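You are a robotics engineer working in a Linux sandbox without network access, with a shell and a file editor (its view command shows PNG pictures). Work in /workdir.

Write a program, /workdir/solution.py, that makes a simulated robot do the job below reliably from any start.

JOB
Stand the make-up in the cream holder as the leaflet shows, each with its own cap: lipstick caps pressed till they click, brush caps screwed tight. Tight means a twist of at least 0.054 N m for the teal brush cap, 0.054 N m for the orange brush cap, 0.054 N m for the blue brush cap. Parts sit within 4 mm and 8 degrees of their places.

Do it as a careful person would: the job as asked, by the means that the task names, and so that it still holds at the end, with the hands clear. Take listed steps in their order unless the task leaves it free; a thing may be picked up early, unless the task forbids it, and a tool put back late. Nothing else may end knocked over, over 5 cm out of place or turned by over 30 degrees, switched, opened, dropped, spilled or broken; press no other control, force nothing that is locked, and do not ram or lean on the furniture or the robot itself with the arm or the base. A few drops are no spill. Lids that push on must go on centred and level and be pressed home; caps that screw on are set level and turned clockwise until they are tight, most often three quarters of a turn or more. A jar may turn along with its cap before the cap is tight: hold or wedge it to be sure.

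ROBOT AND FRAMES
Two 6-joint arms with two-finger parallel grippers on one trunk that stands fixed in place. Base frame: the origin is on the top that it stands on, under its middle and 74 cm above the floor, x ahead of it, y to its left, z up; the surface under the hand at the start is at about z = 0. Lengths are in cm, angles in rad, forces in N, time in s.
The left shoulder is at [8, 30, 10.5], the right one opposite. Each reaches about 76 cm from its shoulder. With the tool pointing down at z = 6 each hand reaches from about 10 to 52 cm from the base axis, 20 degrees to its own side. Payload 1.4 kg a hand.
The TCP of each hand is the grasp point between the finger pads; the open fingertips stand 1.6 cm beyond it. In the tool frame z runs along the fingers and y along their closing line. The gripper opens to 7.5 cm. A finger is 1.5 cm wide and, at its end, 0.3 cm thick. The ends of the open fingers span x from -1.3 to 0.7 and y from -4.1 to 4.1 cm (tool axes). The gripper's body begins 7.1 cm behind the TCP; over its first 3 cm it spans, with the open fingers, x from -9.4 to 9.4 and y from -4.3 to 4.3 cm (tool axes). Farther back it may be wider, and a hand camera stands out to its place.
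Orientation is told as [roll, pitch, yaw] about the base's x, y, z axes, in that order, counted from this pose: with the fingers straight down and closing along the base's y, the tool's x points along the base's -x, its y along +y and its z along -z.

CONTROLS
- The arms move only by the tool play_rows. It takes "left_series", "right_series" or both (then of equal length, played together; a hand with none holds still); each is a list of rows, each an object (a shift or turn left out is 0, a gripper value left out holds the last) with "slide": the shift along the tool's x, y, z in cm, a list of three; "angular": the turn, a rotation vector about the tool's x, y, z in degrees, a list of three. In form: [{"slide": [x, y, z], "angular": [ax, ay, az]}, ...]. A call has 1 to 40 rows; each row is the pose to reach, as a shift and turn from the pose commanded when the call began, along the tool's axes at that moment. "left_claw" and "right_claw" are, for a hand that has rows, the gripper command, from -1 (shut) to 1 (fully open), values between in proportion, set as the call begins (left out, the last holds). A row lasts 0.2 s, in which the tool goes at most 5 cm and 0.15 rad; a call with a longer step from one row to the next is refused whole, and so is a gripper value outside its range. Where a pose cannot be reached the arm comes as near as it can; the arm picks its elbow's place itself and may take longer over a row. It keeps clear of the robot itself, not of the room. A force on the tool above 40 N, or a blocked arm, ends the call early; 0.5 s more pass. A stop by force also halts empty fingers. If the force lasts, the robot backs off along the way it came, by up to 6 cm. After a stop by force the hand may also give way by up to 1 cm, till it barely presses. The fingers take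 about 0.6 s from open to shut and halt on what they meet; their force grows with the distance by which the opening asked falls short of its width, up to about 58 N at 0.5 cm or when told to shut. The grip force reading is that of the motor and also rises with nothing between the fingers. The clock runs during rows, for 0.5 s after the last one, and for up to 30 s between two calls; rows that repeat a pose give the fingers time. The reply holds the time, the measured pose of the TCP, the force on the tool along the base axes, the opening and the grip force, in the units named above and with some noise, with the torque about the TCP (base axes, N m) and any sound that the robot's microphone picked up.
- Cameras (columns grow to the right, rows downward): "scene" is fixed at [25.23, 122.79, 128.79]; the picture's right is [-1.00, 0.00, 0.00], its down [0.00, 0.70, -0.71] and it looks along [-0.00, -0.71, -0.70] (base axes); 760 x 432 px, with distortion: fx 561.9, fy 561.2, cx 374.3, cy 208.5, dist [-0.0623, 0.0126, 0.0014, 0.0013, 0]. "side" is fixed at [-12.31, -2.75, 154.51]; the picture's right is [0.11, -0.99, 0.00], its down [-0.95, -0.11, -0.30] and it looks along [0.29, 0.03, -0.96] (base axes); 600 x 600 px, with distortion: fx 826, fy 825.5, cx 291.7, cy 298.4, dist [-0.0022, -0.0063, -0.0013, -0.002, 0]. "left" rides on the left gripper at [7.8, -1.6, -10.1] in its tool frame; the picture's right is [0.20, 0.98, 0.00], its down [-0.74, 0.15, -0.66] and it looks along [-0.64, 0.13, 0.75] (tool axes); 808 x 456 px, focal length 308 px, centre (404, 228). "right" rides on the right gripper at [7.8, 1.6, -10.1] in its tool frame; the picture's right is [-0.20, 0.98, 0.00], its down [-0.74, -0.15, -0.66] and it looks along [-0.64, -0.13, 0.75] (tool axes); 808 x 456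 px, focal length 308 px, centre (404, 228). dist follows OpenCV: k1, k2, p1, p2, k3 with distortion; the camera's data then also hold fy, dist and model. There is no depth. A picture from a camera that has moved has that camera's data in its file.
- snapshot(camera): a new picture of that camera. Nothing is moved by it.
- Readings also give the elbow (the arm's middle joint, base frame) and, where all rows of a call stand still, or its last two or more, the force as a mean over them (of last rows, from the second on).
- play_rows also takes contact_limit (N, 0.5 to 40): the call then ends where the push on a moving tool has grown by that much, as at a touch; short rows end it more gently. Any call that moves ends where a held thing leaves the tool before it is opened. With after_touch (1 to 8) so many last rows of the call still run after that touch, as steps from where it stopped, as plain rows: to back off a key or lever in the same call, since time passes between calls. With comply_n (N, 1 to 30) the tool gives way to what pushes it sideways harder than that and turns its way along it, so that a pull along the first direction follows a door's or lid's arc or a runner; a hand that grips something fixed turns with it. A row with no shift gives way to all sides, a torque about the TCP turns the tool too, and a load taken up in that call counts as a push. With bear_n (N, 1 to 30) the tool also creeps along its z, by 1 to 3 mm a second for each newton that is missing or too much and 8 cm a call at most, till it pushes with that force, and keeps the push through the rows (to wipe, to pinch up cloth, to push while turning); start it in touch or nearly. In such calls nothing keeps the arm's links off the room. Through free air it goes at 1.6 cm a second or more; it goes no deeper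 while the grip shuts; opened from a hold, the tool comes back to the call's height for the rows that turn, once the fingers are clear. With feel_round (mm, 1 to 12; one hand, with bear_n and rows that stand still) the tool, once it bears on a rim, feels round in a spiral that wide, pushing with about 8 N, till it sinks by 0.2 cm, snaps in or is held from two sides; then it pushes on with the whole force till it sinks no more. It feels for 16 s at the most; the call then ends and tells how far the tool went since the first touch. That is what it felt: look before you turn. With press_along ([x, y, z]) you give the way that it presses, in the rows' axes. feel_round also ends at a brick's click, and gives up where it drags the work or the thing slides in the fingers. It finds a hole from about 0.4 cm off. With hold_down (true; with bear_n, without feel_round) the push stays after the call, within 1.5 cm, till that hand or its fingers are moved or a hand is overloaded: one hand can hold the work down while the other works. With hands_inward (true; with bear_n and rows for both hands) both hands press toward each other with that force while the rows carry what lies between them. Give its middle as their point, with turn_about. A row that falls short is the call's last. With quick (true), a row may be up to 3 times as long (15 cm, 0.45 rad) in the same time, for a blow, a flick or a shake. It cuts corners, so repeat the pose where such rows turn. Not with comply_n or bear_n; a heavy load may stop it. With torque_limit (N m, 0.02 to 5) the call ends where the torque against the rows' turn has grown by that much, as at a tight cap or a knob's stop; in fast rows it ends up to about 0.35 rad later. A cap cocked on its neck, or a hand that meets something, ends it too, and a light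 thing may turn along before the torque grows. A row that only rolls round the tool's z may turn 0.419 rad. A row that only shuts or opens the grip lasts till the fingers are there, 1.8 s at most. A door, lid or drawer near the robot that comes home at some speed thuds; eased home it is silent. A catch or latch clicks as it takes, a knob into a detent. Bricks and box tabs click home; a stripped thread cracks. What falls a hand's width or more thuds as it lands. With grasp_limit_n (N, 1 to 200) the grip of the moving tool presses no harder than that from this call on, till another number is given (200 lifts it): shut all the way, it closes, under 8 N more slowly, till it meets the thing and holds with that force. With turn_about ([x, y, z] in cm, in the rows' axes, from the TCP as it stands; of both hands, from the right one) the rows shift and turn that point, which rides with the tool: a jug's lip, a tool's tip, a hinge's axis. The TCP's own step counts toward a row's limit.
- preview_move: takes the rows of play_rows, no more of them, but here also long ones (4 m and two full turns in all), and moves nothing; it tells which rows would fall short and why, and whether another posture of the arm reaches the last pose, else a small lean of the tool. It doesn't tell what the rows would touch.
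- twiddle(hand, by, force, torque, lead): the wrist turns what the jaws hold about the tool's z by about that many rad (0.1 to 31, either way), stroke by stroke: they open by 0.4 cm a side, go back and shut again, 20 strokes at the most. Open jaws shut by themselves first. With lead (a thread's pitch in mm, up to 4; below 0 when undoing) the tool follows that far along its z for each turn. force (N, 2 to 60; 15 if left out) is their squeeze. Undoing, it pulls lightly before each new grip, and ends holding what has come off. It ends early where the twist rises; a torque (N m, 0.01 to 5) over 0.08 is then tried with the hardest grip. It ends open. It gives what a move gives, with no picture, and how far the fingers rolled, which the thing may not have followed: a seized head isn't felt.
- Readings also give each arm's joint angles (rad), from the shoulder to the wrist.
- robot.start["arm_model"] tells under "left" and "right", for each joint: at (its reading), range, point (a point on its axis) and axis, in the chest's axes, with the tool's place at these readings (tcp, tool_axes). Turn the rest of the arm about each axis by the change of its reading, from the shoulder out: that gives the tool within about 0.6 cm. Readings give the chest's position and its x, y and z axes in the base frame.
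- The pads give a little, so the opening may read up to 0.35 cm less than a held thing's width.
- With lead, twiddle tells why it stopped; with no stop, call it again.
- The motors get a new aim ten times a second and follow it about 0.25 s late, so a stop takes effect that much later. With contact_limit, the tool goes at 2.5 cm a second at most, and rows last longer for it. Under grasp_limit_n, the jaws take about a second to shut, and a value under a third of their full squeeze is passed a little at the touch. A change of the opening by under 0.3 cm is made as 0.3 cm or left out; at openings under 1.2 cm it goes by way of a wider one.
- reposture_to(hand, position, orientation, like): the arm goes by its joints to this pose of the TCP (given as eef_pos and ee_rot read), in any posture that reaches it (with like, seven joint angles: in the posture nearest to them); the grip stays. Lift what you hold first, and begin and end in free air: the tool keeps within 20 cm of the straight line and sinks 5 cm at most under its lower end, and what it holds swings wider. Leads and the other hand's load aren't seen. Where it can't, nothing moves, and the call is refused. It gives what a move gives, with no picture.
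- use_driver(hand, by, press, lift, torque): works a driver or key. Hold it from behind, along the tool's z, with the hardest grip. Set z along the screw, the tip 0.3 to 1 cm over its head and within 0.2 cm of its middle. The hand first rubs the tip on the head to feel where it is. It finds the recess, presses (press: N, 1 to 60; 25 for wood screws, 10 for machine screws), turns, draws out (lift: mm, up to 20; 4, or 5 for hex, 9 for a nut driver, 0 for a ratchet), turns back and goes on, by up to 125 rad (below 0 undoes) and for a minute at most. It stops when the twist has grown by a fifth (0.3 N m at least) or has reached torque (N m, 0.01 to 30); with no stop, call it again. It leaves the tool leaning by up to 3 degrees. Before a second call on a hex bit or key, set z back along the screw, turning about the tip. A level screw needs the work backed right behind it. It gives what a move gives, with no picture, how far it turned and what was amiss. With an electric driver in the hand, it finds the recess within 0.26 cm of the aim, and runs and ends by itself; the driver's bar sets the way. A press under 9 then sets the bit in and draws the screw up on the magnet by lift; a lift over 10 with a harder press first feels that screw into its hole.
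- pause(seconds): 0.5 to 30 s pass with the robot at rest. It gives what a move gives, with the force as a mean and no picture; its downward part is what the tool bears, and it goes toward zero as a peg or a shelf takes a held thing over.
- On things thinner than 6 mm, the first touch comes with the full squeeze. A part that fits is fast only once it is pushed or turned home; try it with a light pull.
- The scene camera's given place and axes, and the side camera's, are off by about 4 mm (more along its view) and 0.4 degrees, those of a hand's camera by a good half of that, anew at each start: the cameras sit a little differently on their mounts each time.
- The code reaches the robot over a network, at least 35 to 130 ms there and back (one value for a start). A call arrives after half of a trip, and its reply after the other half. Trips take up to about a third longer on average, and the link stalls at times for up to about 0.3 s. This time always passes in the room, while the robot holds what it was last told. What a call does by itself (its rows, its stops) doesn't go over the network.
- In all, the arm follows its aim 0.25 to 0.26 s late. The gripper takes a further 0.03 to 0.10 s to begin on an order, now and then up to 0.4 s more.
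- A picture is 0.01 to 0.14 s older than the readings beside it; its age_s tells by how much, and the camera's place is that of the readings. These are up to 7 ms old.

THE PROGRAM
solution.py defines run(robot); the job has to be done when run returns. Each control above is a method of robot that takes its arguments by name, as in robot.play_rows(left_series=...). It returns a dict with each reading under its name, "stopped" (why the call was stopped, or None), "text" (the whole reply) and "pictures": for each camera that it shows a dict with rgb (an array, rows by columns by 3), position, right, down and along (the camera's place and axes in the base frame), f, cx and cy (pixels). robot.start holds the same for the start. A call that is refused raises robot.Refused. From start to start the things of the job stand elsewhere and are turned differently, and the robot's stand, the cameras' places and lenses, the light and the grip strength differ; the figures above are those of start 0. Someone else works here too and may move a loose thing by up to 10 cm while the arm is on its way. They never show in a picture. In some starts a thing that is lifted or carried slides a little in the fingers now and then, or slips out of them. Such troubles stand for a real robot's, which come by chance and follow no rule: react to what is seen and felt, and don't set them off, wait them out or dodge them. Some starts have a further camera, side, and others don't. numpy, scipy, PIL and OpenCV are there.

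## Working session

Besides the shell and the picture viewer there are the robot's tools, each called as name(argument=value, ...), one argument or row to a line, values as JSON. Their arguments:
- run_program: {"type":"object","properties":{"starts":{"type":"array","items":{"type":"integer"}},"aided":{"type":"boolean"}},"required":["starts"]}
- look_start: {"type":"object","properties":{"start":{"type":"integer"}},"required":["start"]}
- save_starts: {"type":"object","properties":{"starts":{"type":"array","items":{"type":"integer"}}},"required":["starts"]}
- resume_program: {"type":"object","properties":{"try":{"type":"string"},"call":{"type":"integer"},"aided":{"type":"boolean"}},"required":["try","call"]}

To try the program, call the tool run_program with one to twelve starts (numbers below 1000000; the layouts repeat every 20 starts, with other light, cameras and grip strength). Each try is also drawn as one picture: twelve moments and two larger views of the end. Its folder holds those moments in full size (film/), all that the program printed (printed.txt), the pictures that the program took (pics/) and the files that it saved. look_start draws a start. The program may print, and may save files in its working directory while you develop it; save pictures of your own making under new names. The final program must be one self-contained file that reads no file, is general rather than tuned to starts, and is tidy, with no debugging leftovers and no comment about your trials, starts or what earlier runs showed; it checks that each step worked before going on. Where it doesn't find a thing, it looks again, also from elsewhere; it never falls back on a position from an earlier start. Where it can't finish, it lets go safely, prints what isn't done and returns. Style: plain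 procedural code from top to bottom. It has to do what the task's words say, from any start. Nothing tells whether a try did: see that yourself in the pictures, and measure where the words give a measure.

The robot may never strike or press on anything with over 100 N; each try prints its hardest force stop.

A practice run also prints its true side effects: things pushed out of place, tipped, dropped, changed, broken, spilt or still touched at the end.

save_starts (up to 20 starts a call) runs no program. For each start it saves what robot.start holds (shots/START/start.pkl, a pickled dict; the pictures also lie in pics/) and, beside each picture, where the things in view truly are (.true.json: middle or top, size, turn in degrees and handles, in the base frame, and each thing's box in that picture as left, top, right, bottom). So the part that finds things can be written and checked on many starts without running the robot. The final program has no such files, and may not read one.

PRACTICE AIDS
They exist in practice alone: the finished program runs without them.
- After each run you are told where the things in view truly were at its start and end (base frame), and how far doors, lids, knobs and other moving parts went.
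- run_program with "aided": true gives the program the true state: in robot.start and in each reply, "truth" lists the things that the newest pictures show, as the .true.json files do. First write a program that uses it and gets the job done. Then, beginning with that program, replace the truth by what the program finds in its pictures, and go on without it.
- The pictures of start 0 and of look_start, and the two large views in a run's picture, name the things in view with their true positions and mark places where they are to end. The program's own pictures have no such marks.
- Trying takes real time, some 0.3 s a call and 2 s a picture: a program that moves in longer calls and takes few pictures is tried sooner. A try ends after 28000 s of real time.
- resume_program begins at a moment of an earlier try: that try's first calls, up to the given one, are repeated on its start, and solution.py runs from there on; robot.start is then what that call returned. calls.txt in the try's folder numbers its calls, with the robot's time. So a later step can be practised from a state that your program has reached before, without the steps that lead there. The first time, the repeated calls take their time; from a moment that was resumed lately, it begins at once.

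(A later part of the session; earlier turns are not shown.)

```bash
cd /workdir && ls && wc -l src/*.py && cat src/1_model.py
```

```text
build.py
colstat.py
core.py
dbg.py
dev.py
kin.py
obs.pkl
off.py
pics
rp.py
runs
shots
solution.py
src
start0
t1.py
t10.py
t11.py
t12.py
t13.py
t14.py
t15.py
t2.py
t3.py
t4.py
t5.py
t6.py
t7.py
t8.py
t9.py
util.py
v
vis0.py
x1.py
  386 src/1_model.py
  350 src/2_see.py
  148 src/3_move.py
  175 src/4_job.py
 1059 total
"""Stand the make-up in the holder as the leaflet shows and close each piece with its own cap.

Units are cm, rad and N, and poses are 4 x 4 matrices. The arms' readings are off by degrees, so
one filter estimates the joints' offsets, the camera mounts and the poses of all things by fitting
their outlines to the pictures of the hand cameras. Every move is aimed with that estimate.
"""
from types import SimpleNamespace

import cv2
import numpy as np
from scipy.spatial import ConvexHull

DEG = np.pi / 180
X_AXIS, Y_AXIS, UP = np.eye(3)
HANDS = ('left', 'right')

# The leaflet: each colour's socket, seen from above with the square sockets at the back.
BOTTLES = {'teal': (-5.4, 2.7), 'blue': (5.4, 2.7), 'orange': (0.0, 2.7)}
LIPSTICKS = {'red': (-5.4, -2.7), 'pink': (0.0, -2.7), 'purple': (5.4, -2.7)}

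# The kit's colours in log-chroma space: range of hue in degrees, and usual saturation.
COLOURS = {'teal': (-178, -137, 1.0), 'blue': (-137, -102, 1.0), 'purple': (-102, -45, 0.7),
           'pink': (-40, 13, 0.5), 'red': (13, 44, 1.0), 'orange': (44, 72, 1.0), 'gold': (68, 95, 0.8)}

HOLDER_TOP = 3.0
SOCKET_FLOOR = 1.2
TRAY_FLOOR = 0.4
RACK_TOP = 5.0

# Corners of a finger in the tool frame, y counted outward from its pad.
FINGER = np.array([[0.564, 0, 1.436], [0.51, 0.27, 1.59], [0.525, 0.744, -1.128],
                   [0.521, 2.86, -6.184], [-0.246, 0, 1.849], [-1.802, 0, 0.234],
                   [-5.39, 0.238, -3.798]])
PINCH = np.array([-0.1, 0.0, 1.3])
JOINTS = [0, 1, 3, 4, 5, 6]
BASE_PLAY = 0.14 * DEG
EDGE_NOISE = 0.7
EDGE_BIAS = 0.4

job = SimpleNamespace()


# ---------------------------------------------------------------- geometry

def unit(v):
    return v / (np.linalg.norm(v, axis=-1, keepdims=True) + 1e-12)


def pose(shift=(0, 0, 0), turn=(0, 0, 0)):
    T = np.eye(4)
    T[:3, :3] = cv2.Rodrigues(np.array(turn, float))[0]
    T[:3, 3] = shift
    return T


def inverse(T):
    back = np.eye(4)
    back[:3, :3] = T[:3, :3].T
    back[:3, 3] = -T[:3, 3] @ T[:3, :3]
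    return back


def apply(T, points):
    return np.asarray(points, float) @ T[:3, :3].T + T[:3, 3]


def difference(A, B):
    """Shift and turn, along the base axes, that take pose A to pose B."""
    return np.r_[B[:3, 3] - A[:3, 3], cv2.Rodrigues(B[:3, :3] @ A[:3, :3].T)[0].ravel()]


def moved(T, step):
    """Pose T after a shift and a turn about its own origin, along the base axes."""
    after = pose(turn=step[3:]) @ T
    after[:3, 3] = T[:3, 3] + step[:3]
    return after


def raised(T, height):
    return pose(height * UP) @ T


def yaw_of(T):
    return np.arctan2(T[1, 0], T[0, 0])


def lean_of(T):
    return np.arccos(np.clip(T[2, 2], -1, 1))


def wrapped(angle, period=2 * np.pi):
    return (angle + period / 2) % period - period / 2


def hull(points):
    """The faces of a convex body, as rows of outward normal and offset."""
    return np.unique(ConvexHull(points).equations.round(5), axis=0)


def outside(faces, points):
    """How far the points lie outside a convex body."""
    return (points @ faces[:, :3].T + faces[:, 3]).max(-1)


def behind(faces, eye, points):
    """Which points a convex body hides from the eye."""
    start = faces[:, :3] @ eye + faces[:, 3]
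    rate = (points - eye) @ faces[:, :3].T
    cut = -start / np.where(abs(rate) < 1e-9, 1e-9, rate)
    enter = np.where(rate < 0, cut, 0).max(1)
    return enter < np.minimum(np.where(rate >= 0, cut, 1).min(1), 1)


# ---------------------------------------------------------------- shapes

def contour(half, z, square, middle=(0, 0), gap=0.14):
    """Points on a level square or circle, and its outward normals there."""
    if square:
        hx, hy = np.broadcast_to(half, 2)
        points, normals = [], []
        for normal, out, side in ((X_AXIS, hx, hy), (Y_AXIS, hy, hx), (-X_AXIS, hx, hy), (-Y_AXIS, hy, hx)):
            along = np.linspace(0.15 - side, side - 0.15, int(2 * round(side, 1) / gap))
            points.append(normal * out + np.outer(along, np.cross(UP, normal)))
            normals.append(np.tile(normal, (len(along), 1)))
        points, normals = np.vstack(points), np.vstack(normals)
    else:
        angle = np.linspace(0, 2 * np.pi, int(2 * np.pi * round(half, 1) / gap), endpoint=False)
        normals = np.c_[np.cos(angle), np.sin(angle), 0 * angle]
        points = normals * half
    return points + [*middle, z], normals


def prism(colour, half, low, high, square=False, bevel=0.0, ends=(0, 1), sides=True):
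    """An upright box or cylinder: its convex body and the edges that show in a picture.

    An edge point is a row of place, tangent and the normals of the two faces that meet there.
    """
    edges = [np.zeros((0, 12))]
    for end in ends:
        points, normals = contour(half - bevel, (low + bevel, high - bevel)[end], square)
        lid = np.tile(UP if end else -UP, (len(points), 1))
        edges.append(np.c_[points, np.cross(UP, normals), lid, normals])
    heights = np.linspace(low + 0.2, high - 0.2, max(2, int(round(high - low, 1) / 0.17)))
    signs = [(1, 1), (1, -1), (-1, 1), (-1, -1)]
    if square:
        corners = np.array(signs) * (half - 0.04)
        for sx, sy in signs * sides:
            x, y = np.multiply((sx, sy), half - bevel)
            edges.append(np.array([[x, y, z, *UP, sx, 0, 0, 0, sy, 0] for z in heights]))
    else:
        angle = np.arange(12) * np.pi / 6
        corners = np.c_[np.cos(angle), np.sin(angle)] * (half - 0.04)
    faces = hull([[*corner, z] for corner in corners for z in (low + 0.04, high - 0.04)])
    skin = np.vstack([contour(half + 0.1 * square, z, square, gap=0.5)[0] for z in (high, high - 0.7)])
    return SimpleNamespace(colour=colour, half=half, low=low, high=high, bevel=bevel, faces=faces, skin=skin,
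                           edges=np.vstack(edges), walls=heights if sides and not square else [])


def marking(colour, half, z, square=False, middle=(0, 0), inside=1):
    """A line on a level face, as rows of place, tangent and direction towards its colour."""
    points, normals = contour(half, z, square, middle, gap=0.2 if half > 1 else 0.14)
    return colour, np.c_[points, np.cross(UP, normals), -inside * normals]


def holder_shape():
    rims = [marking('gold', 1.31 if colour == 'orange' else 1.76, HOLDER_TOP, True, at)
            for colour, at in BOTTLES.items()]
    rims += [marking('gold', 1.37, HOLDER_TOP, False, at) for at in LIPSTICKS.values()]
    block = prism(None, np.array([8.25, 5.25]), 0, HOLDER_TOP, square=True, ends=(), sides=False)
    return dict(kind='holder', parts=[block], marks=rims)


def bottle_shape(colour):
    half, shoulder, pinch = (0.95, 5.6, 3.9) if colour == 'orange' else (1.4, 3.4, 2.6)
    return dict(kind='bottle', width=2 * half, pinch=pinch, marks=[marking('pale', 0.38, shoulder + 1, inside=-1)],
                parts=[prism(colour, half, 0, shoulder, square=True, bevel=0.11),
                       prism('pale', 0.62, shoulder, shoulder + 1, bevel=0.12)])


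def lipstick_shape(colour):
    return dict(kind='lipstick', width=1.62, pinch=3.5,
                marks=[marking(None, 0.82, 2.6), marking(colour, 0.63 if colour == 'pink' else 0.7, 5.21)],
                parts=[prism(colour, 1.0, 0, 2.6, bevel=0.03), prism('gold', 0.81, 2.6, 5.2, ends=()),
                       prism(colour, 0.6, 5.2, 6.3, ends=(), sides=False)])


def lid_shape(colour):
    return dict(kind='lid', width=2.0, pinch=2.3, marks=[], parts=[prism(colour, 1.0, 0, 4.2, bevel=0.125)])


def brush_shape(colour):
    stem = 4.3 if colour == 'orange' else 2.1
    return dict(kind='brush', width=1.9, pinch=1.7, marks=[],
                parts=[prism(colour, 0.92, 0, 3.4, bevel=0.125),
                       prism(None, 0.2, -stem, 0, ends=(), sides=False)])


def outline(thing, eye):
    """The lines of a thing that face the eye: rows of place, tangent and inward direction,
    and for each row the colour on its inner side (None on a crease)."""
    rows, colours = [], []
    for colour, line in thing.marks:
        rows.append(line)
        colours += [colour] * len(line)
    for part in thing.parts:
        place, tangent, first, second = np.split(part.edges, 4, axis=1)
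        sight = eye - place
        facing = ((sight * first).sum(1) > 0).astype(int) + ((sight * second).sum(1) > 0)
        out = unit(np.cross(tangent, sight))
        out *= np.sign((out * (first + second)).sum(1))[:, None]
        grazing = np.minimum((unit(sight) * first).sum(1), (unit(sight) * second).sum(1)) < 0.15
        crease = (facing == 2) & ~grazing & (part.bevel < 0.12)
        place = place + part.bevel * np.where(crease[:, None], unit(first + second), out)
        keep = crease | (facing == 1)
        rows.append(np.c_[place, tangent, -out][keep])
        colours += [None if c else part.colour for c in crease[keep]]
        if len(part.walls) and np.hypot(*eye[:2]) > 1.5 * part.half:
            spread = np.arccos(part.half / np.hypot(*eye[:2]))
            for angle in np.arctan2(eye[1], eye[0]) + np.array([spread, -spread]):
                normal = np.array([np.cos(angle), np.sin(angle), 0])
                rows.append(np.array([[*(part.half * normal + z * UP), *UP, *-normal] for z in part.walls]))
                colours += [part.colour] * len(part.walls)
    rows = np.vstack(rows)
    length = np.linalg.norm(np.cross(rows[:, 3:6], unit(eye - rows[:, :3])), axis=1)
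    keep = np.diff(np.cumsum(length) // 1, prepend=-1) > 0
    return rows[keep], np.array(colours, object)[keep]


def finger_outline(opening):
    """Rows of place, tangent and inward direction on the silhouettes of both fingers."""
    rows = []
    for a, b, count, inward in ((0, 1, 3, -UP), (1, 2, 12, -Y_AXIS), (2, 3, 12, -Y_AXIS),
                                (4, 5, 12, Y_AXIS), (5, 6, 12, Y_AXIS)):
        for share in np.linspace(0.15, 0.72, count):
            place = FINGER[a] + share * (FINGER[b] - FINGER[a]) + opening / 2 * Y_AXIS
            rows.append(np.r_[place, FINGER[b] - FINGER[a], inward])
    return np.vstack([rows, rows * np.tile([1, -1, 1], 3)])


def finger_bodies(opening):
    """The corners of the convex pieces that make up the fingers and their rail."""
    tip = [[0.56, 0, 1.6], [0.52, 0.28, 1.6], [-0.3, 0, 1.8], [-0.3, 0.28, 1.8], [-1.8, 0, 0.25],
           [-1.8, 0.4, 0.25], [0.56, 0, -1.15], [0.53, 0.75, -1.15], [-3, 0, -1.15], [-3, 0.75, -1.15]]
    root = tip[6:] + [[0.56, 0, -7], [0.53, 3.1, -6.6], [-7.5, 0, -6.2], [-7.5, 2.9, -6.2]]
    rail = np.array([[x, y, z] for x in (-9.4, 1.0) for y in (-5, 5) for z in (-6.4, -10)])
    return [(np.array(piece) + opening / 2 * Y_AXIS) * [1, side, 1]
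            for piece in (tip, root) for side in (1, -1)] + [rail]


# ---------------------------------------------------------------- arms

def forward(hand, angles):
    """The tool's pose for these joint angles, and how each joint shifts and turns it."""
    arm = job.arms[hand]
    T, axes, points = np.eye(4), [], []
    for axis, point, change in zip(arm.axes, arm.points, angles - arm.zero):
        axes.append(T[:3, :3] @ axis)
        points.append(apply(T, point))
        step = pose(turn=axis * change)
        step[:3, 3] = point - step[:3, :3] @ point
        T = T @ step
    T = T @ arm.tool
    return T, np.c_[np.cross(axes, T[:3, 3] - points), axes].T


def solve(hand, target, angles):
    """Joint angles that put the tool at the target, or None where the arm is too short."""
    weight = np.array([1, 1, 1, 20, 20, 20])
    for _ in range(20):
        T, jacobian = forward(hand, angles)
        error = difference(T, target) * weight
        if abs(error).max() < 0.003:
            return angles
        J = jacobian * weight[:, None]
        step = np.linalg.solve(J.T @ J + 0.05 * np.eye(6), J.T @ error)
        angles = angles + step / max(1, abs(step).max() / 0.5)
    return None


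def take_reading(reply):
    """Keep the readings of a reply. The first joint's link trails its motor within its play."""
    job.reply = reply
    for hand, arm in job.arms.items():
        roll, pitch, yaw = reply[hand + '_ee_rot']
        read = (pose(reply[hand + '_eef_pos'], yaw * UP) @ pose(turn=pitch * Y_AXIS)
                @ pose(turn=roll * X_AXIS) @ pose(turn=np.pi * Y_AXIS))
        angles = np.array(reply[hand + '_joint angles'])[JOINTS]
        finer = solve(hand, read, angles)
        angles = angles if finer is None else finer
        arm.slack[0] = np.clip(arm.slack[0] - (angles[0] - arm.angles[0]), -BASE_PLAY, BASE_PLAY)
        arm.angles, arm.read, arm.opening = angles, read, reply[hand + '_gripper_width']


# ---------------------------------------------------------------- the estimate

def new_slot(sigma):
    """Six more numbers in the estimate."""
    size = len(job.state)
    job.state = np.r_[job.state, np.zeros(6)]
    job.cover = np.pad(job.cover, (0, 6))
    slot = np.arange(size, size + 6)
    loosen(slot, sigma)
    return slot


def loosen(slot, sigma, pivot=0.0):
    """Add doubt to six numbers. For a thing, the turns are about a point at some height on its axis."""
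    spread = np.eye(6) * sigma
    spread[:3] -= pivot * np.cross(spread[3:].T, UP).T
    job.cover[np.ix_(slot, slot)] += spread @ spread.T


def put(thing, parent, T, sigma):
    """Forget what was known of a thing: it is now at T in the parent's frame, give or take sigma."""
    thing.parent, thing.anchor = parent, T
    job.state[thing.slot] = job.cover[thing.slot] = job.cover[:, thing.slot] = 0
    loosen(thing.slot, sigma, pivot_of(thing))


def pivot_of(thing):
    return thing.pinch if thing.parent in HANDS else 0.0


def where(name, state=None):
    """The estimated true pose of a hand's tool or of a thing."""
    state = job.state if state is None else state
    if name == 'base':
        return np.eye(4)
    if name in HANDS:
        arm = job.arms[name]
        return forward(name, arm.angles + arm.slack + state[arm.slot])[0]
    thing = job.things[name]
    change = state[thing.slot]
    return where(thing.parent, state) @ thing.anchor @ pose(change[:3], change[3:])


def mount(hand, state=None):
    arm = job.arms[hand]
    return moved(arm.mount, (job.state if state is None else state)[arm.mount_slot])


def camera(hand, state=None):
    return where(hand, state) @ mount(hand, state)


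def chain(name):
    """A thing and all that it rides on."""
    if name == 'base' or name in HANDS:
        return [name]
    return [name] + chain(job.things[name].parent)


def known():
    return [thing for thing in job.things.values() if thing.parent]


def set_up(robot):
    job.robot, job.state, job.cover = robot, np.zeros(0), np.zeros((0, 0))
    job.arms, job.things, job.far, job.wide = {}, {}, 47.0, 60.0
    for hand, side in zip(HANDS, (1, -1)):
        model, chest = robot.start['arm_model'][hand], np.array(robot.start['chest position'])
        tool = pose(model['tcp'] + chest)
        u, _, vt = np.linalg.svd(np.transpose(model['tool_axes']))
        tool[:3, :3] = u @ vt
        lens = pose([7.75, -1.6 * side, -10.02])
        along = unit(np.array([-0.643, 0.1333 * side, 0.7543]))
        right = unit(np.cross(UP, along)) * -1
        lens[:3, :3] = np.c_[right, np.cross(along, right), along]
        zero = np.array(model['at'])[JOINTS]
        job.arms[hand] = SimpleNamespace(
            side=side, axes=unit(np.array(model['axis'])[JOINTS]), zero=zero, tool=tool, mount=lens,
            points=np.array(model['point'])[JOINTS] + chest, limits=np.array(model['range'])[JOINTS],
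            angles=zero, seen_at=zero, slack=np.zeros(6), slot=new_slot(2 * DEG),
            mount_slot=new_slot([0.22] * 3 + [0.25 * DEG] * 3))
    shapes = {'holder': holder_shape()}
    for colour in BOTTLES:
        shapes[colour + ' bottle'] = bottle_shape(colour)
        shapes[colour + ' brush cap'] = brush_shape(colour)
    for colour in LIPSTICKS:
        shapes[colour + ' lipstick'] = lipstick_shape(colour)
        shapes[colour + ' lipstick cap'] = lid_shape(colour)
    for name, shape in shapes.items():
        job.things[name] = SimpleNamespace(name=name, colour=shape['parts'][0].colour, parent=None,
                                           hand='right' if name.endswith('cap') else 'left', sightings=0,
                                           anchor=None, slot=new_slot(1.0), match=None, **shape)
    take_reading(robot.start)
```

```bash
cd /workdir && cat src/2_see.py
```

```text
# ---------------------------------------------------------------- pictures

def develop(picture):
    """A picture with the colour cast taken out against the grey gripper, and its lens."""
    rgb = picture['rgb'].astype(np.float32)
    grey = rgb[400:450, 260:550].mean((0, 1))
    rgb *= grey.mean() / grey * 70 / max(np.median(rgb), 20)
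    return SimpleNamespace(rgb=rgb, smooth=cv2.GaussianBlur(rgb, (0, 0), 0.8), maps={},
                           focus=picture['f'], centre=np.array([picture['cx'], picture['cy']]) - 0.5)


def chroma(rgb, colour):
    """The pixels' tints as complex numbers, turned so that a colour's hue lies on the real axis."""
    red, green, blue = np.moveaxis(np.log(np.maximum(rgb, 0) + 6), -1, 0)
    tint = 0.866 * (red - green) + 1j * ((red + green) / 2 - blue)
    return tint * np.exp(-0.5j * DEG * sum(COLOURS[colour][:2]))


def likeness(rgb, colour):
    """How strongly pixels show a colour."""
    level = np.log(np.maximum(rgb, 0) + 6)
    if colour == 'pale':
        return level.min(-1) / 2
    if colour == 'dark':
        return -level.mean(-1)
    low, high, saturation = COLOURS[colour]
    tint = chroma(rgb, colour)
    inside = (high - low) / 2 - abs(np.angle(tint)) / DEG
    return abs(tint) / saturation * np.clip(0.5 + inside / 8, 0, 1)


def colour_map(view, colour):
    if colour not in view.maps:
        view.maps[colour] = likeness(view.smooth, colour).astype(np.float32)
    return view.maps[colour]


def sample(image, pixels):
    at = pixels.astype(np.float32)
    return cv2.remap(image, at[..., 0], at[..., 1], cv2.INTER_LINEAR, borderMode=cv2.BORDER_REPLICATE)


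def project(view, points):
    """Pixels of points given in the camera's frame."""
    return view.focus * points[..., :2] / np.maximum(points[..., 2:], 0.5) + view.centre


def in_frame(view, pixels, margin=5):
    return ((pixels > margin) & (pixels < np.array(view.rgb.shape[1::-1]) - 1 - margin)).all(-1)


def draw(view, T, rows):
    """Pixels of outline rows whose frame is T from the camera, and inward normals in the picture."""
    pixels = project(view, apply(T, rows[:, :3]))
    tangent = unit(project(view, apply(T, rows[:, :3] + 0.01 * rows[:, 3:6])) - pixels)
    inward = project(view, apply(T, rows[:, :3] + 0.01 * rows[:, 6:])) - pixels
    normal = tangent[:, ::-1] * [1, -1]
    return pixels, normal * np.where((normal * inward).sum(1) < 0, -1, 1)[:, None]


def screens(hand):
    """All convex bodies that may hide something from this hand's camera, in the camera's frame."""
    to_camera = inverse(camera(hand))
    bodies = []
    for other in HANDS:
        for corners in finger_bodies(job.arms[other].opening):
            faces = hull(apply(to_camera @ where(other), corners))
            bodies.append((other, faces - [0, 0, 0, 0.09 if other == hand else 1.0]))
    for thing in known():
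        back = inverse(to_camera @ where(thing.name))
        bodies += [(thing.name, part.faces @ back) for part in thing.parts]
    return bodies


def visible(view, thing, T, bodies):
    """The outline rows and colours that the camera sees of a thing at T, and their share of all."""
    eye = inverse(T)[:3, 3]
    rows, colours = outline(thing, eye)
    keep = ~np.any([behind(part.faces, eye, rows[:, :3]) for part in thing.parts], 0)
    whole, points = keep.sum(), apply(T, rows[:, :3])
    keep &= (points[:, 2] > 3) & (points[:, 2] < 45) & in_frame(view, project(view, points))
    for name, faces in bodies:
        if name != thing.name:
            keep[keep] = ~behind(faces, np.zeros(3), points[keep])
    return rows[keep], colours[keep], keep.sum() / max(whole, 1)


def snap(view, pixels, normals, colours, reach):
    """The shift in the picture that lays an outline best on its colours, and how well (0 to 1)."""
    steps = np.arange(-reach, reach + 1, 1.0 + (reach > 16))
    shifts = np.stack(np.meshgrid(steps, steps), -1).reshape(-1, 2)
    total, count = np.zeros(len(shifts)), 0
    for colour in set(colours) - {None}:
        own = colours == colour
        at, step = shifts[:, None] + pixels[own], 1.5 * normals[own]
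        rise = sample(colour_map(view, colour), at + step) - sample(colour_map(view, colour), at - step)
        total += np.tanh(rise / 0.25).clip(-0.3).sum(1)
        count += own.sum()
    score = total / max(count, 1)
    best = np.argmax(score - 0.06 * (shifts ** 2).sum(1) / reach ** 2)
    return shifts[best], score[best]


def find_edges(view, pixels, normals, colours, reach):
    """For each outline pixel, the edge nearby along its normal, and whether there is one."""
    steps = np.arange(-reach - 2, reach + 2.1, 0.5)
    line = pixels[:, None] + steps[:, None] * normals[:, None]
    aside = (normals[:, ::-1] * [1, -1])[:, None]
    profile = sum(sample(view.rgb, line + k * aside) for k in (-1, 0, 1)) / 3
    change = profile[:, 4:] - profile[:, :-4]
    grey = change.mean(-1, keepdims=True)
    slope = np.sqrt((grey ** 2)[..., 0] + 2 * ((change - grey) ** 2).sum(-1))
    middle = slope[:, 2:-2]
    valid = (middle >= slope[:, 1:-3]) & (middle > slope[:, 3:-1]) & (middle > 5)
    worth = np.sqrt(middle) * np.exp(-0.7 * (steps[4:-4] / reach) ** 2)
    for colour in set(colours) - {None}:
        own = colours == colour
        shown = likeness(profile[own], colour)
        rise = shown[:, 8:] - shown[:, :-8]
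        if colour in COLOURS:
            shown = chroma(profile[own], colour).real / COLOURS[colour][2]
            rise = np.maximum(rise, 0.7 * (shown[:, 8:] - shown[:, :-8]))
        valid[own] &= rise > 0.07
        worth[own] *= np.sqrt(rise.clip(0, 0.5))
    peak = np.argmax(worth * valid, 1)
    index = np.arange(len(peak))
    around = slope[index[:, None], peak[:, None] + np.arange(5)]
    weight = np.maximum(around - np.maximum(around[:, :1], around[:, -1:]).clip(None, 0.9 * around[:, 2:3]), 0)
    offset = steps[4:-4][peak] + weight @ np.linspace(-1, 1, 5) / (weight.sum(1) + 1e-9)
    return pixels + offset[:, None] * normals, valid[index, peak]


def sensitivity(view, frame, points, slots, state):
    """How the pixels of points move with each number of the estimate."""
    pixels = project(view, apply(frame(state), points))
    columns = []
    for slot in slots:
        nudged = state.copy()
        nudged[slot] += 1e-4
        columns.append((project(view, apply(frame(nudged), points)) - pixels) / 1e-4)
    return np.stack(columns, -1)


def fit(view, frame, rows, colours, slots, shift, reaches):
    """Update the estimate so that an outline, in a frame that depends on it, lies on the edges.

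    Tells the share of the outline that matches, and how far the estimate had to give (in sigmas).
    """
    before, spread = job.state[slots], job.cover[np.ix_(slots, slots)]
    prior = np.linalg.inv(spread)
    state = job.state.copy()
    for reach in reaches:
        pixels, normals = draw(view, frame(state), rows)
        edges, found = find_edges(view, pixels + shift, normals, colours, reach)
        miss = ((edges - pixels) * normals).sum(1)
        doubt = (miss - normals @ shift) / (0.15 * reach ** 1.5)
        weight = found / (1 + doubt ** 2) / (1 + len(miss) / 150) / EDGE_NOISE ** 2
        J = (sensitivity(view, frame, rows[:, :3], slots, state) * normals[..., None]).sum(1)
        weighted = (J - weight @ J / (weight.sum() + EDGE_BIAS ** -2)).T * weight
        information = prior + weighted @ J
        state[slots] += np.linalg.solve(information, prior @ (before - state[slots]) + weighted @ miss)
        shift = np.zeros(2)
    change, gain = state[slots] - before, job.cover[:, slots] @ prior
    job.state = job.state + gain @ change
    job.cover = job.cover - gain @ (spread - np.linalg.inv(information)) @ gain.T
    job.cover = (job.cover + job.cover.T) / 2
    return np.mean(found & (abs(miss) < 1.0)), np.sqrt(change @ prior @ change)


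def remember():
    return job.state.copy(), job.cover.copy(), [(thing.parent, thing.anchor) for thing in job.things.values()]


def recall(memory):
    job.state, job.cover = memory[0].copy(), memory[1].copy()
    for thing, (parent, anchor) in zip(job.things.values(), memory[2]):
        thing.parent, thing.anchor = parent, anchor


def take_picture(hand):
    """A new picture. The joints' offsets may have drifted with the way gone since the last one."""
    arm = job.arms[hand]
    way = abs(arm.angles - arm.seen_at)
    loosen(arm.slot, DEG * (0.03 + 0.08 * np.tanh(way / 0.01) + 0.35 * np.tanh(np.linalg.norm(way))))
    arm.seen_at = arm.angles
    view = develop(job.robot.snapshot(camera=hand)['pictures'][hand])
    view.hand = hand
    return view


def fit_mount(hand, view):
    """Find how the camera sits on its mount from the outline of the fingers."""
    arm = job.arms[hand]
    rows = finger_outline(arm.opening)
    before, results = remember(), []
    for reaches in ((12, 8, 5, 3, 2, 2), (22, 16, 12, 8, 5, 3, 2, 2), (6, 4, 3, 2, 2)):
        recall(before)
        match, _ = fit(view, lambda state: inverse(mount(hand, state)), rows,
                       np.full(len(rows), 'dark', object), arm.mount_slot, np.zeros(2), reaches)
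        results.append((match, remember()))
    match, best = max(results, key=lambda result: result[0])
    recall(best)
    return match


def fit_thing(view, thing, bodies, reaches=(4, 3, 2, 2, 2)):
    """Fit a thing near its expected pose. Tells its match (None if out of sight) and the surprise."""
    def frame(state):
        return inverse(camera(view.hand, state)) @ where(thing.name, state)

    rows, colours, share = visible(view, thing, frame(job.state), bodies)
    if share < 0.25 or len(rows) < 20:
        return None, 0.0
    family = chain(thing.name)
    slots = [job.things[name].slot for name in family[:-1]]
    if family[-1] != view.hand:
        slots += [job.arms[name].slot for name in HANDS if name in (view.hand, family[-1])]
    slots = np.concatenate(slots)
    J = sensitivity(view, frame, rows[:, :3].mean(0), slots, job.state)
    doubt = np.sqrt(np.trace(J @ job.cover[np.ix_(slots, slots)] @ J.T))
    shift, score = snap(view, *draw(view, frame(job.state), rows), colours, int(min(5 + 3 * doubt, 30)))
    if score < 0.2:
        return 0.0, 0.0
    return fit(view, frame, rows, colours, slots, shift, reaches)


def holder_guesses(view):
    """Poses of the holder at which its gold rims agree with the picture."""
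    step, corner = 0.25, np.array([5.0, -40.0])
    grid = np.stack(np.meshgrid(np.arange(220), np.arange(320), indexing='ij'), -1) * step + corner
    pixels = project(view, apply(inverse(camera(view.hand)), np.dstack([grid, 0 * grid[..., 0] + HOLDER_TOP])))
    gold = sample(colour_map(view, 'gold').clip(0, 0.9), pixels) * in_frame(view, pixels, 0)
    gold = cv2.morphologyEx(gold.astype(np.float32), cv2.MORPH_TOPHAT, np.ones((5, 5)))
    rims = np.vstack([line[:, :3] + 0.15 * line[:, 6:] for _, line in job.things['holder'].marks])
    guesses = []
    for yaw in np.arange(0, 360, 5) * DEG:
        kernel = np.zeros((81, 81), np.float32)
        np.add.at(kernel, tuple((apply(pose(turn=yaw * UP), rims)[:, :2].T / step + 40.5).astype(int)), 1)
        kernel = cv2.GaussianBlur(kernel, (0, 0), 1.6) - cv2.GaussianBlur(kernel, (0, 0), 5)
        score = cv2.filter2D(gold, -1, kernel, borderType=cv2.BORDER_CONSTANT)
        guesses.append((score.max(), yaw, grid.reshape(-1, 2)[score.argmax()]))
    peaks = [guess for i, guess in enumerate(guesses) if guess[0] >= max(guesses[i - 1][0], guesses[i - 71][0])]
    return [pose([*at, 0], yaw * UP) for _, yaw, at in sorted(peaks, key=lambda guess: -guess[0])[:4]]


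def standing_guesses(view, thing, floor):
    """Poses on a floor at which a thing would show its colours, with none of them beside it."""
    grid = np.stack(np.meshgrid(np.arange(10, job.far, 0.3), np.arange(-54, 54, 0.3), [floor], indexing='ij'), -1)[:, :, 0]
    eye = camera(view.hand)
    aside = unit(np.cross(grid - eye[:3, 3], UP))

    def shown(colour, points):
        pixels = project(view, apply(inverse(eye), points))
        return sample(colour_map(view, colour).clip(0, 0.7), pixels) * in_frame(view, pixels, 0)

    score = 0
    for part in thing.parts:
        if part.colour in COLOURS:
            middle = grid + (part.low + part.high) / 2 * UP
            inside = sum(shown(part.colour, grid + z * UP + k * part.half * aside)
                         for z in np.linspace(part.low, part.high, 4) for k in (-0.5, 0.5)) / 8
            score = score + np.sqrt(inside) - sum(
                shown(part.colour, middle + k * (1.3 * part.half + 0.5) * aside) for k in (-1, 1)) / 2
    score = cv2.GaussianBlur(score.astype(np.float32), (0, 0), 1)
    peaks = (score == cv2.dilate(score, np.ones((9, 9)))) & (score > max(0.35, 0.6 * score.max()))
    yaws = np.arange(4) * np.pi / 8 if thing.kind == 'bottle' else [0]
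    return [pose(at, yaw * UP) for at in grid[peaks][np.argsort(-score[peaks])[:4]] for yaw in yaws]


DBG=False
def filled(view, T, rows, colours):
    """Whether each colour of an outline shows just inside it."""
    pixels, normals = draw(view, T, rows)
    return all(np.percentile(sample(colour_map(view, colour), (pixels + 2 * normals)[None, colours == colour]), 70) > 0.2
               for colour in set(colours) & set(COLOURS))


def search(view, thing):
    """Look for a loose thing all over a picture. Where it isn't found, nothing changes."""
    before, results = remember(), [(0.0, 0.0, remember())]
    bodies = [body for body in screens(view.hand) if thing.name not in chain(body[0])]
    if thing.kind == 'holder':
        guesses, sigma, reaches = holder_guesses(view), [2, 2, 0.02], (10, 8, 6, 4, 3, 2, 2)
    else:
        floor = RACK_TOP if thing.kind == 'brush' else TRAY_FLOOR
        guesses, sigma, reaches = standing_guesses(view, thing, floor), [0.5, 0.5, 0.1], (5, 4, 3, 2, 2)
    last = where(thing.name)[:2, 3] if thing.sightings > 1 else None
    for guess in guesses:
        if last is not None and np.hypot(*(guess[:2, 3] - last)) > 14:
            continue
        if last is None and thing.kind != 'holder':
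            if (guess[1, 3] - where('holder')[1, 3]) * job.arms[thing.hand].side < 0:
                continue
        recall(before)
        put(thing, 'base', guess, sigma + [0.002, 0.002, 0.2 if thing.kind in ('holder', 'bottle') else 0.002])
        match, surprise = fit_thing(view, thing, bodies, reaches)
        T = inverse(camera(view.hand)) @ where(thing.name)
        rows, colours, share = visible(view, thing, T, bodies)
        if DBG: print(thing.name, guess[:2,3], match, surprise, share, filled(view, T, rows, colours))
        if match and match > 0.6 and share > 0.7 and filled(view, T, rows, colours):
            results.append((match * (1 + share) - 0.02 * surprise, match, remember()))
    _, thing.match, best = max(results, key=lambda result: result[0])
    recall(best)
    return bool(thing.match)


def follow(view, thing):
    """Fit a known thing; if that fails, allow that it has shifted. Keeps its match in the thing."""
    before, results = remember(), []
    bodies = screens(view.hand)
    for freedom in (0, 1):
        recall(before)
        loosen(thing.slot, freedom * play_of(thing), pivot_of(thing))
        thing.match, surprise = fit_thing(view, thing, bodies, (6,) * freedom + (4, 3, 2, 2, 2))
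        if thing.match is None or (thing.match > 0.62 and surprise < 4.5):
            return
        results.append((thing.match - 0.04 * max(surprise - 4.5, 0) - 0.08 * freedom, remember()))
    thing.match, best = max(results, key=lambda result: result[0])
    if thing.match < 0.42:
        thing.match, best = 0.0, before
    recall(best)


def play_of(thing):
    """How a thing may shift unnoticed: in the fingers, on the table or in its seat."""
    if thing.parent in HANDS:
        return np.array([0.1, 0.05, 0.5, 0.04, 0.1, 0.02])
    if thing.parent == 'base':
        return np.array([0.6, 0.6, 0.01, 0, 0, 0.1 * (thing.kind in ('holder', 'bottle'))])
    return np.array([0.1, 0.1, 0.5, 0.05, 0.05, 0.02])


def look(hand, wanted=()):
    """Take a picture and fit all things to it. Loose things that aren't in their places, and
    wanted ones that aren't known yet, are searched for."""
    view = take_picture(hand)
    eye = camera(hand)[:3, 3]
    for thing in sorted(known(), key=lambda thing: (thing.kind != 'holder',
                                                    np.linalg.norm(where(thing.name)[:3, 3] - eye))):
        loosen(thing.slot, 0.02 * play_of(thing), pivot_of(thing))
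        follow(view, thing)
        if thing.match == 0 and thing.parent == 'base' and search(view, thing):
            print(f'The {thing.name} has been moved.')
        thing.sightings += bool(thing.match)
    for thing in wanted:
        if not thing.parent:
            thing.sightings += search(view, thing)
    return view
```

```bash
cd /workdir && cat src/3_move.py src/4_job.py
```

```text
# ---------------------------------------------------------------- planning

def bearing(hand, point):
    away = point[:2] - job.arms[hand].points[0, :2]
    return np.arctan2(away[1], away[0])


def heading_of(tool):
    return np.arctan2(-tool[0, 1], tool[1, 1])


def tool_at(point, heading, tilt):
    """The tool with its fingertips round a point, leaning by tilt so that they point along heading."""
    return pose(point, heading * UP) @ pose(turn=(np.pi - tilt) * Y_AXIS) @ pose(-PINCH)


def posture(hand, tool):
    """The joint readings that truly put the tool there, and the room left to the joints' limits."""
    arm = job.arms[hand]
    angles = arm.zero.copy()
    angles[0] = -bearing(hand, tool[:3, 3])
    angles[5] = wrapped(heading_of(tool) + angles[0])
    angles = solve(hand, tool, angles)
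    if angles is None:
        return arm.angles, -1.0
    angles = angles - job.state[arm.slot]
    return angles, min((angles - arm.limits[:, 0]).min(), (arm.limits[:, 1] - angles).min())


def within_reach(hand, tool):
    """The tool's pose, leaned outward as far as the wrist needs it."""
    axis = pose(turn=bearing(hand, tool[:3, 3]) * UP)[:3, 1]
    for _ in range(12):
        room = posture(hand, tool)[1]
        if room > 1.5 * DEG:
            break
        tool = moved(tool, np.r_[0, 0, 0, -axis * np.clip(0.8 * (2.5 * DEG - room), DEG, 8 * DEG)])
    return tool


def gripper(hand, opening):
    """Corners and faces of the convex pieces of a gripper with its camera."""
    box = np.array([[x, y, z] for x in (-2.4, 2.4) for y in (-2.4, 2.4) for z in (0.3, -3)])
    pieces = finger_bodies(opening) + [apply(job.arms[hand].mount, box)]
    return np.vstack(pieces), [hull(piece) for piece in pieces]


def clutter(*but):
    """Points on the upper edges of all things, but for the named ones."""
    return np.vstack([apply(where(thing.name), part.skin) for thing in known() for part in thing.parts
                      if thing.name not in but and chain(thing.name)[-1] == 'base'] + [[[0, 0, -9]]])


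def clearance(tool, body, points):
    """How far the gripper keeps from these points and from what stands behind and beside the trays."""
    corners, pieces = body
    x, y, z = apply(tool, corners).T
    local = apply(inverse(tool), points)
    return min(min(outside(faces, local).min() for faces in pieces), z.min(),
               (job.far + 5 + 0.3 * z - x).min(), np.maximum(job.wide - y, z - 8.5).min())


def awkwardness(hand, tools, body, points):
    """The cost of taking the tool through these poses; the first one is the lowest."""
    room = min(posture(hand, tool)[1] for tool in tools)
    gap = min(clearance(tool, body, points) for tool in tools)
    turn = wrapped(heading_of(tools[0]) - bearing(hand, tools[0][:3, 3]))
    return (max(6 - room / DEG, 0) ** 2 / 20 + 20 * (room < 0) + max(1.2 - gap, 0) ** 2 * 3 + 10 * (gap < 0.15)
            + 0.4 * turn ** 2)


def headings(hand, thing, T):
    """The headings from which the fingers can hold a thing that stands at T."""
    ahead = bearing(hand, T[:3, 3])
    if thing.kind == 'bottle':
        return ahead + wrapped(yaw_of(T) - ahead, np.pi / 2) + np.pi / 2 * np.arange(-1, 2)
    return ahead + np.arange(-90, 91, 15) * DEG


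# ---------------------------------------------------------------- moving

def play(hand, readings, **options):
    """Play rows that lead to these readings of the tool's pose."""
    back = inverse(job.arms[hand].read)
    steps = [difference(np.eye(4), back @ reading) for reading in readings]
    rows = [{'slide': step[:3].tolist(), 'angular': (step[3:] / DEG).tolist()} for step in steps]
    if 'opening' in options:
        options[hand + '_claw'] = float(np.clip(options.pop('opening') / 3.75 - 1, -1, 1))
    take_reading(job.robot.play_rows(**{hand + '_series': rows}, **options))
    return job.reply


def reading_for(hand, tool):
    return forward(hand, posture(hand, tool)[0])[0]


def glide(hand, *tools, pace=3.0, **options):
    """Take the tool in straight lines through these poses. Tells why it was stopped, if it was."""
    readings, start = [job.arms[hand].read], where(hand)
    for tool in tools:
        way = difference(start, tool)
        count = int(max(np.linalg.norm(way[:3]) / pace, np.linalg.norm(way[3:]) / 0.11) * 1.3) + 1
        for share in np.arange(1, count + 1) / count:
            eased = share - np.sin(2 * np.pi * share) / 25
            readings.append(reading_for(hand, within_reach(hand, moved(start, eased * way))))
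        start = tool
    rows = []
    for before, after in zip(readings, readings[1:]):
        way = difference(before, after)
        count = int(max(np.linalg.norm(way[:3]) / 4.5, np.linalg.norm(way[3:]) / 0.13)) + 1
        rows += [moved(before, way * (k + 1) / count) for k in range(count)]
    for first in range(0, len(rows), 38):
        stopped = play(hand, rows[first:first + 38] + rows[first:first + 38][-1:], **options)['stopped']
        if stopped:
            return stopped
    return None


def settle(hand, tool):
    """Come to rest at a pose nearby. A dying wiggle of all joints takes out their friction."""
    angles = posture(hand, tool)[0] - job.arms[hand].slack
    wiggle = np.array([0.7, 1, -1, 1, 1, 1]) * DEG
    sizes = (0, 0.5, -0.45, 0.4, -0.35, 0.3, -0.25, 0.2, -0.15, 0.1, -0.05, 0)
    play(hand, [forward(hand, angles + size * wiggle)[0] for size in sizes])


def set_opening(hand, opening, **options):
    play(hand, [job.arms[hand].read] * 2, opening=opening, **options)


def held(hand):
    return next((thing for thing in known() if thing.parent == hand), None)


def travel(hand, tool, **options):
    """Go up, over all that stands near the way, and down to a pose."""
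    start, thing = where(hand), held(hand)
    hang = 2.0
    if thing:
        hang = max(hang, start[2, 3] - apply(where(thing.name), min(part.low for part in thing.parts) * UP)[2])
    line = np.linspace(start[:2, 3], tool[:2, 3], 20)
    points = clutter()
    near = np.linalg.norm(points[:, None, :2] - line, axis=2).min(1) < 9
    height = max(points[near, 2].max(initial=RACK_TOP) + 1.8 + hang, tool[2, 3])
    stops = [raised(start, max(height - start[2, 3], 0)), raised(tool, height - tool[2, 3]), tool]
    return glide(hand, *stops, **options)


# ---------------------------------------------------------------- the job

class Trouble(Exception):
    """A step didn't work out."""


def viewpoint(hand, x, y, z=16.0, turn=0.0):
    point = np.array([x, y, z])
    return within_reach(hand, tool_at(point, bearing(hand, point) + turn, 0))


def park(hand):
    travel(hand, viewpoint(hand, 24, 30 * job.arms[hand].side, 15), opening=7.5)


def survey(hand):
    """Find the holder, which also tells the arm's offsets, and then the things on this hand's side."""
    side, holder = job.arms[hand].side, job.things['holder']
    holder.parent, holder.sightings = None, 0
    for x, y in ((29, 9), (36, 8), (23, 4), (31, 0), (39, -2), (25, -6), (33, 16)):
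        glide(hand, viewpoint(hand, x, y * side, 17))
        look(hand, [holder])
        if holder.match == 0:
            holder.parent, holder.sightings = None, 0
        if holder.sightings > 1:
            break
    else:
        raise Trouble('the holder was not found')
    own = [thing for thing in job.things.values() if thing.hand == hand and thing is not holder]
    middle = where('holder')[1, 3] + 20 * side
    for x, y in ((37, 0), (32, 3), (27, 0), (23, -3), (41, -4), (30, -7), (36, 8), (25, 8), (21, 3), (33, -2)):
        glide(hand, viewpoint(hand, x, middle + y * side, 16))
        look(hand, own)
        for thing in own:
            if thing.match == 0 and thing.sightings < 2:
                thing.parent, thing.sightings = None, 0
        if all(thing.sightings > 1 for thing in own):
            break
    park(hand)


def seat_of(thing):
    """What a thing belongs in or on, its pose in that frame, and from how high it is guided in."""
    if thing.kind in ('bottle', 'lipstick'):
        return 'holder', pose([*(BOTTLES | LIPSTICKS)[thing.colour], SOCKET_FLOOR]), HOLDER_TOP - SOCKET_FLOOR
    owner = job.things[thing.colour + (' lipstick' if thing.kind == 'lid' else ' bottle')]
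    height = owner.parts[0].high + (0.25 if thing.kind == 'brush' else 0)
    return owner.name, pose(height * UP), owner.parts[-1].high - height - min(part.low for part in thing.parts)


def seated(thing, heading, height=0.0):
    """The pose of a thing at some height over its seat."""
    owner, seat, _ = seat_of(thing)
    T = where(owner) @ seat
    if thing.kind == 'bottle':
        heading = yaw_of(T) + np.round((heading - yaw_of(T)) / (np.pi / 2)) * np.pi / 2
    return pose(T[:3, 3] + height * UP, heading * UP)


def best_placing(hand, thing, grip):
    """The cost and the heading of the handiest way to seat a thing whose pose in the tool is grip."""
    owner, seat, entry = seat_of(thing)
    body, points = gripper(hand, thing.width + 1.2), clutter(thing.name, owner, 'holder')
    return min((awkwardness(hand, [seated(thing, heading, height) @ inverse(grip) for height in (0, entry + 1)],
                            body, points), heading)
               for heading in headings(hand, thing, where(owner) @ seat))


def best_grasp(hand, thing):
    """The heading and tilt that suit both the picking and the seating of a thing."""
    T, body, points = where(thing.name), gripper(hand, thing.width + 1.8), clutter(thing.name)
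    point, lift = apply(T, thing.pinch * UP), 1.5 - min(part.low for part in thing.parts)
    options = []
    for tilt in np.arange(4, 37, 4) * DEG:
        cost, heading = min((awkwardness(hand, [tool_at(point + height * UP, heading, tilt) for height in (0, lift)],
                                         body, points), heading) for heading in headings(hand, thing, T))
        cost += best_placing(hand, thing, inverse(tool_at(thing.pinch * UP, 0, tilt)))[0] + 3 * tilt ** 2
        options.append((cost, heading, tilt))
        if cost > min(options)[0] + 0.3 and min(options)[0] < 1:
            break
    note('grasp', thing.name, np.round(np.array(min(options)) / [1, DEG, DEG], 1))
    return min(options)[1:]


def steer(hand, aim, point, within, needed=()):
    """Look and correct till a point of the tool is within some cm of where aim() wants the tool."""
    for attempt in range(7):
        look(hand)
        tool, target = where(hand), aim()
        error = apply(target, point) - apply(tool, point)
        turn = np.linalg.norm(difference(tool, target)[3:])
        note('steer', error.round(2), round(turn / DEG, 1))
        if np.hypot(*error[:2]) < within * (1 + attempt / 5) and abs(error[2]) < 0.25 and turn < 1.5 * DEG:
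            return
        if np.linalg.norm(error) > 2.5 or turn > 6 * DEG:
            glide(hand, target)
        else:
            settle(hand, target)


def pick(hand, thing):
    heading, tilt = best_grasp(hand, thing)
    above = thing.parts[-1].high - thing.pinch + 1.3

    def aim(height):
        T = where(thing.name)
        turn = wrapped(yaw_of(T) - heading, np.pi / 2) if thing.kind == 'bottle' else 0
        return tool_at(apply(T, thing.pinch * UP) + height * UP, heading + turn, tilt)

    travel(hand, aim(above + 1.5), opening=thing.width + 2.4, grasp_limit_n=20)
    look(hand)
    glide(hand, within_reach(hand, aim(above)), pace=1)
    steer(hand, lambda: within_reach(hand, aim(above)), PINCH, 0.25)
    note('down', glide(hand, aim(0), pace=1, opening=thing.width + 1.8, contact_limit=12))
    steer(hand, lambda: aim(0), PINCH, 0.1)
    T = inverse(where(hand)) @ where(thing.name)
    set_opening(hand, 0)
    note('grip', job.arms[hand].opening, job.reply[hand + '_gripper_force'])
    grip = pose(T[:3, 3] * [1, 0, 1], np.arctan2(T[0, 2], T[2, 2]) * Y_AXIS)
    put(thing, hand, grip, [0.08, 0.05, 0.08, DEG, 1.5 * DEG, DEG])
    look(hand)
    glide(hand, raised(where(hand), 1.5 - min(part.low for part in thing.parts)), pace=1)
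    look(hand)
    note('in hand', job.state[thing.slot][:3].round(2), (job.state[thing.slot][3:] / DEG).round(1))


def bring(hand, thing):
    owner, seat, entry = seat_of(thing)

    def aim(height):
        return seated(thing, heading, height) @ inverse(where(thing.name)) @ where(hand)

    def tip():
        return apply(inverse(where(hand)) @ where(thing.name), min(part.low for part in thing.parts) * UP)

    heading = best_placing(hand, thing, inverse(where(hand)) @ where(thing.name))[1]
    travel(hand, aim(entry + 2.5))
    look(hand)
    glide(hand, aim(entry + 0.8), pace=1)
    steer(hand, lambda: aim(entry + 0.8), tip(), 0.06)
    return aim


def let_go(hand, thing):
    owner, seat, _ = seat_of(thing)
    T = inverse(where(owner)) @ where(thing.name)
    note('release at', (T[:3, 3] - seat[:3, 3]).round(2), round(lean_of(T) / DEG, 1))
    set_opening(hand, thing.width + 1.2)
    turn = 0 if thing.kind == 'bottle' else yaw_of(T)
    put(thing, owner, seat @ pose(turn=turn * UP), [0.05, 0.05, 0.4, 1.5 * DEG, 1.5 * DEG, 2 * DEG])
    look(hand)
    glide(hand, raised(where(hand), thing.parts[-1].high - thing.pinch + 2), pace=1)
    look(hand)
    note('seated', job.state[thing.slot][:3].round(2), (job.state[thing.slot][3:] / DEG).round(1))


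def stand(thing):
    hand = thing.hand
    pick(hand, thing)
    aim = bring(hand, thing)
    note('insert', glide(hand, aim(-0.1), pace=0.5, contact_limit=10))
    look(hand)
    let_go(hand, thing)


def prepare(robot):
    set_up(robot)
    for hand in HANDS:
        fit_mount(hand, develop(robot.start['pictures'][hand]))
    for hand in HANDS[::-1]:
        survey(hand)
    points = clutter()
    job.far, job.wide = min(points[:, 0].max() + 1, 47), points[:, 1].max() + 4
```

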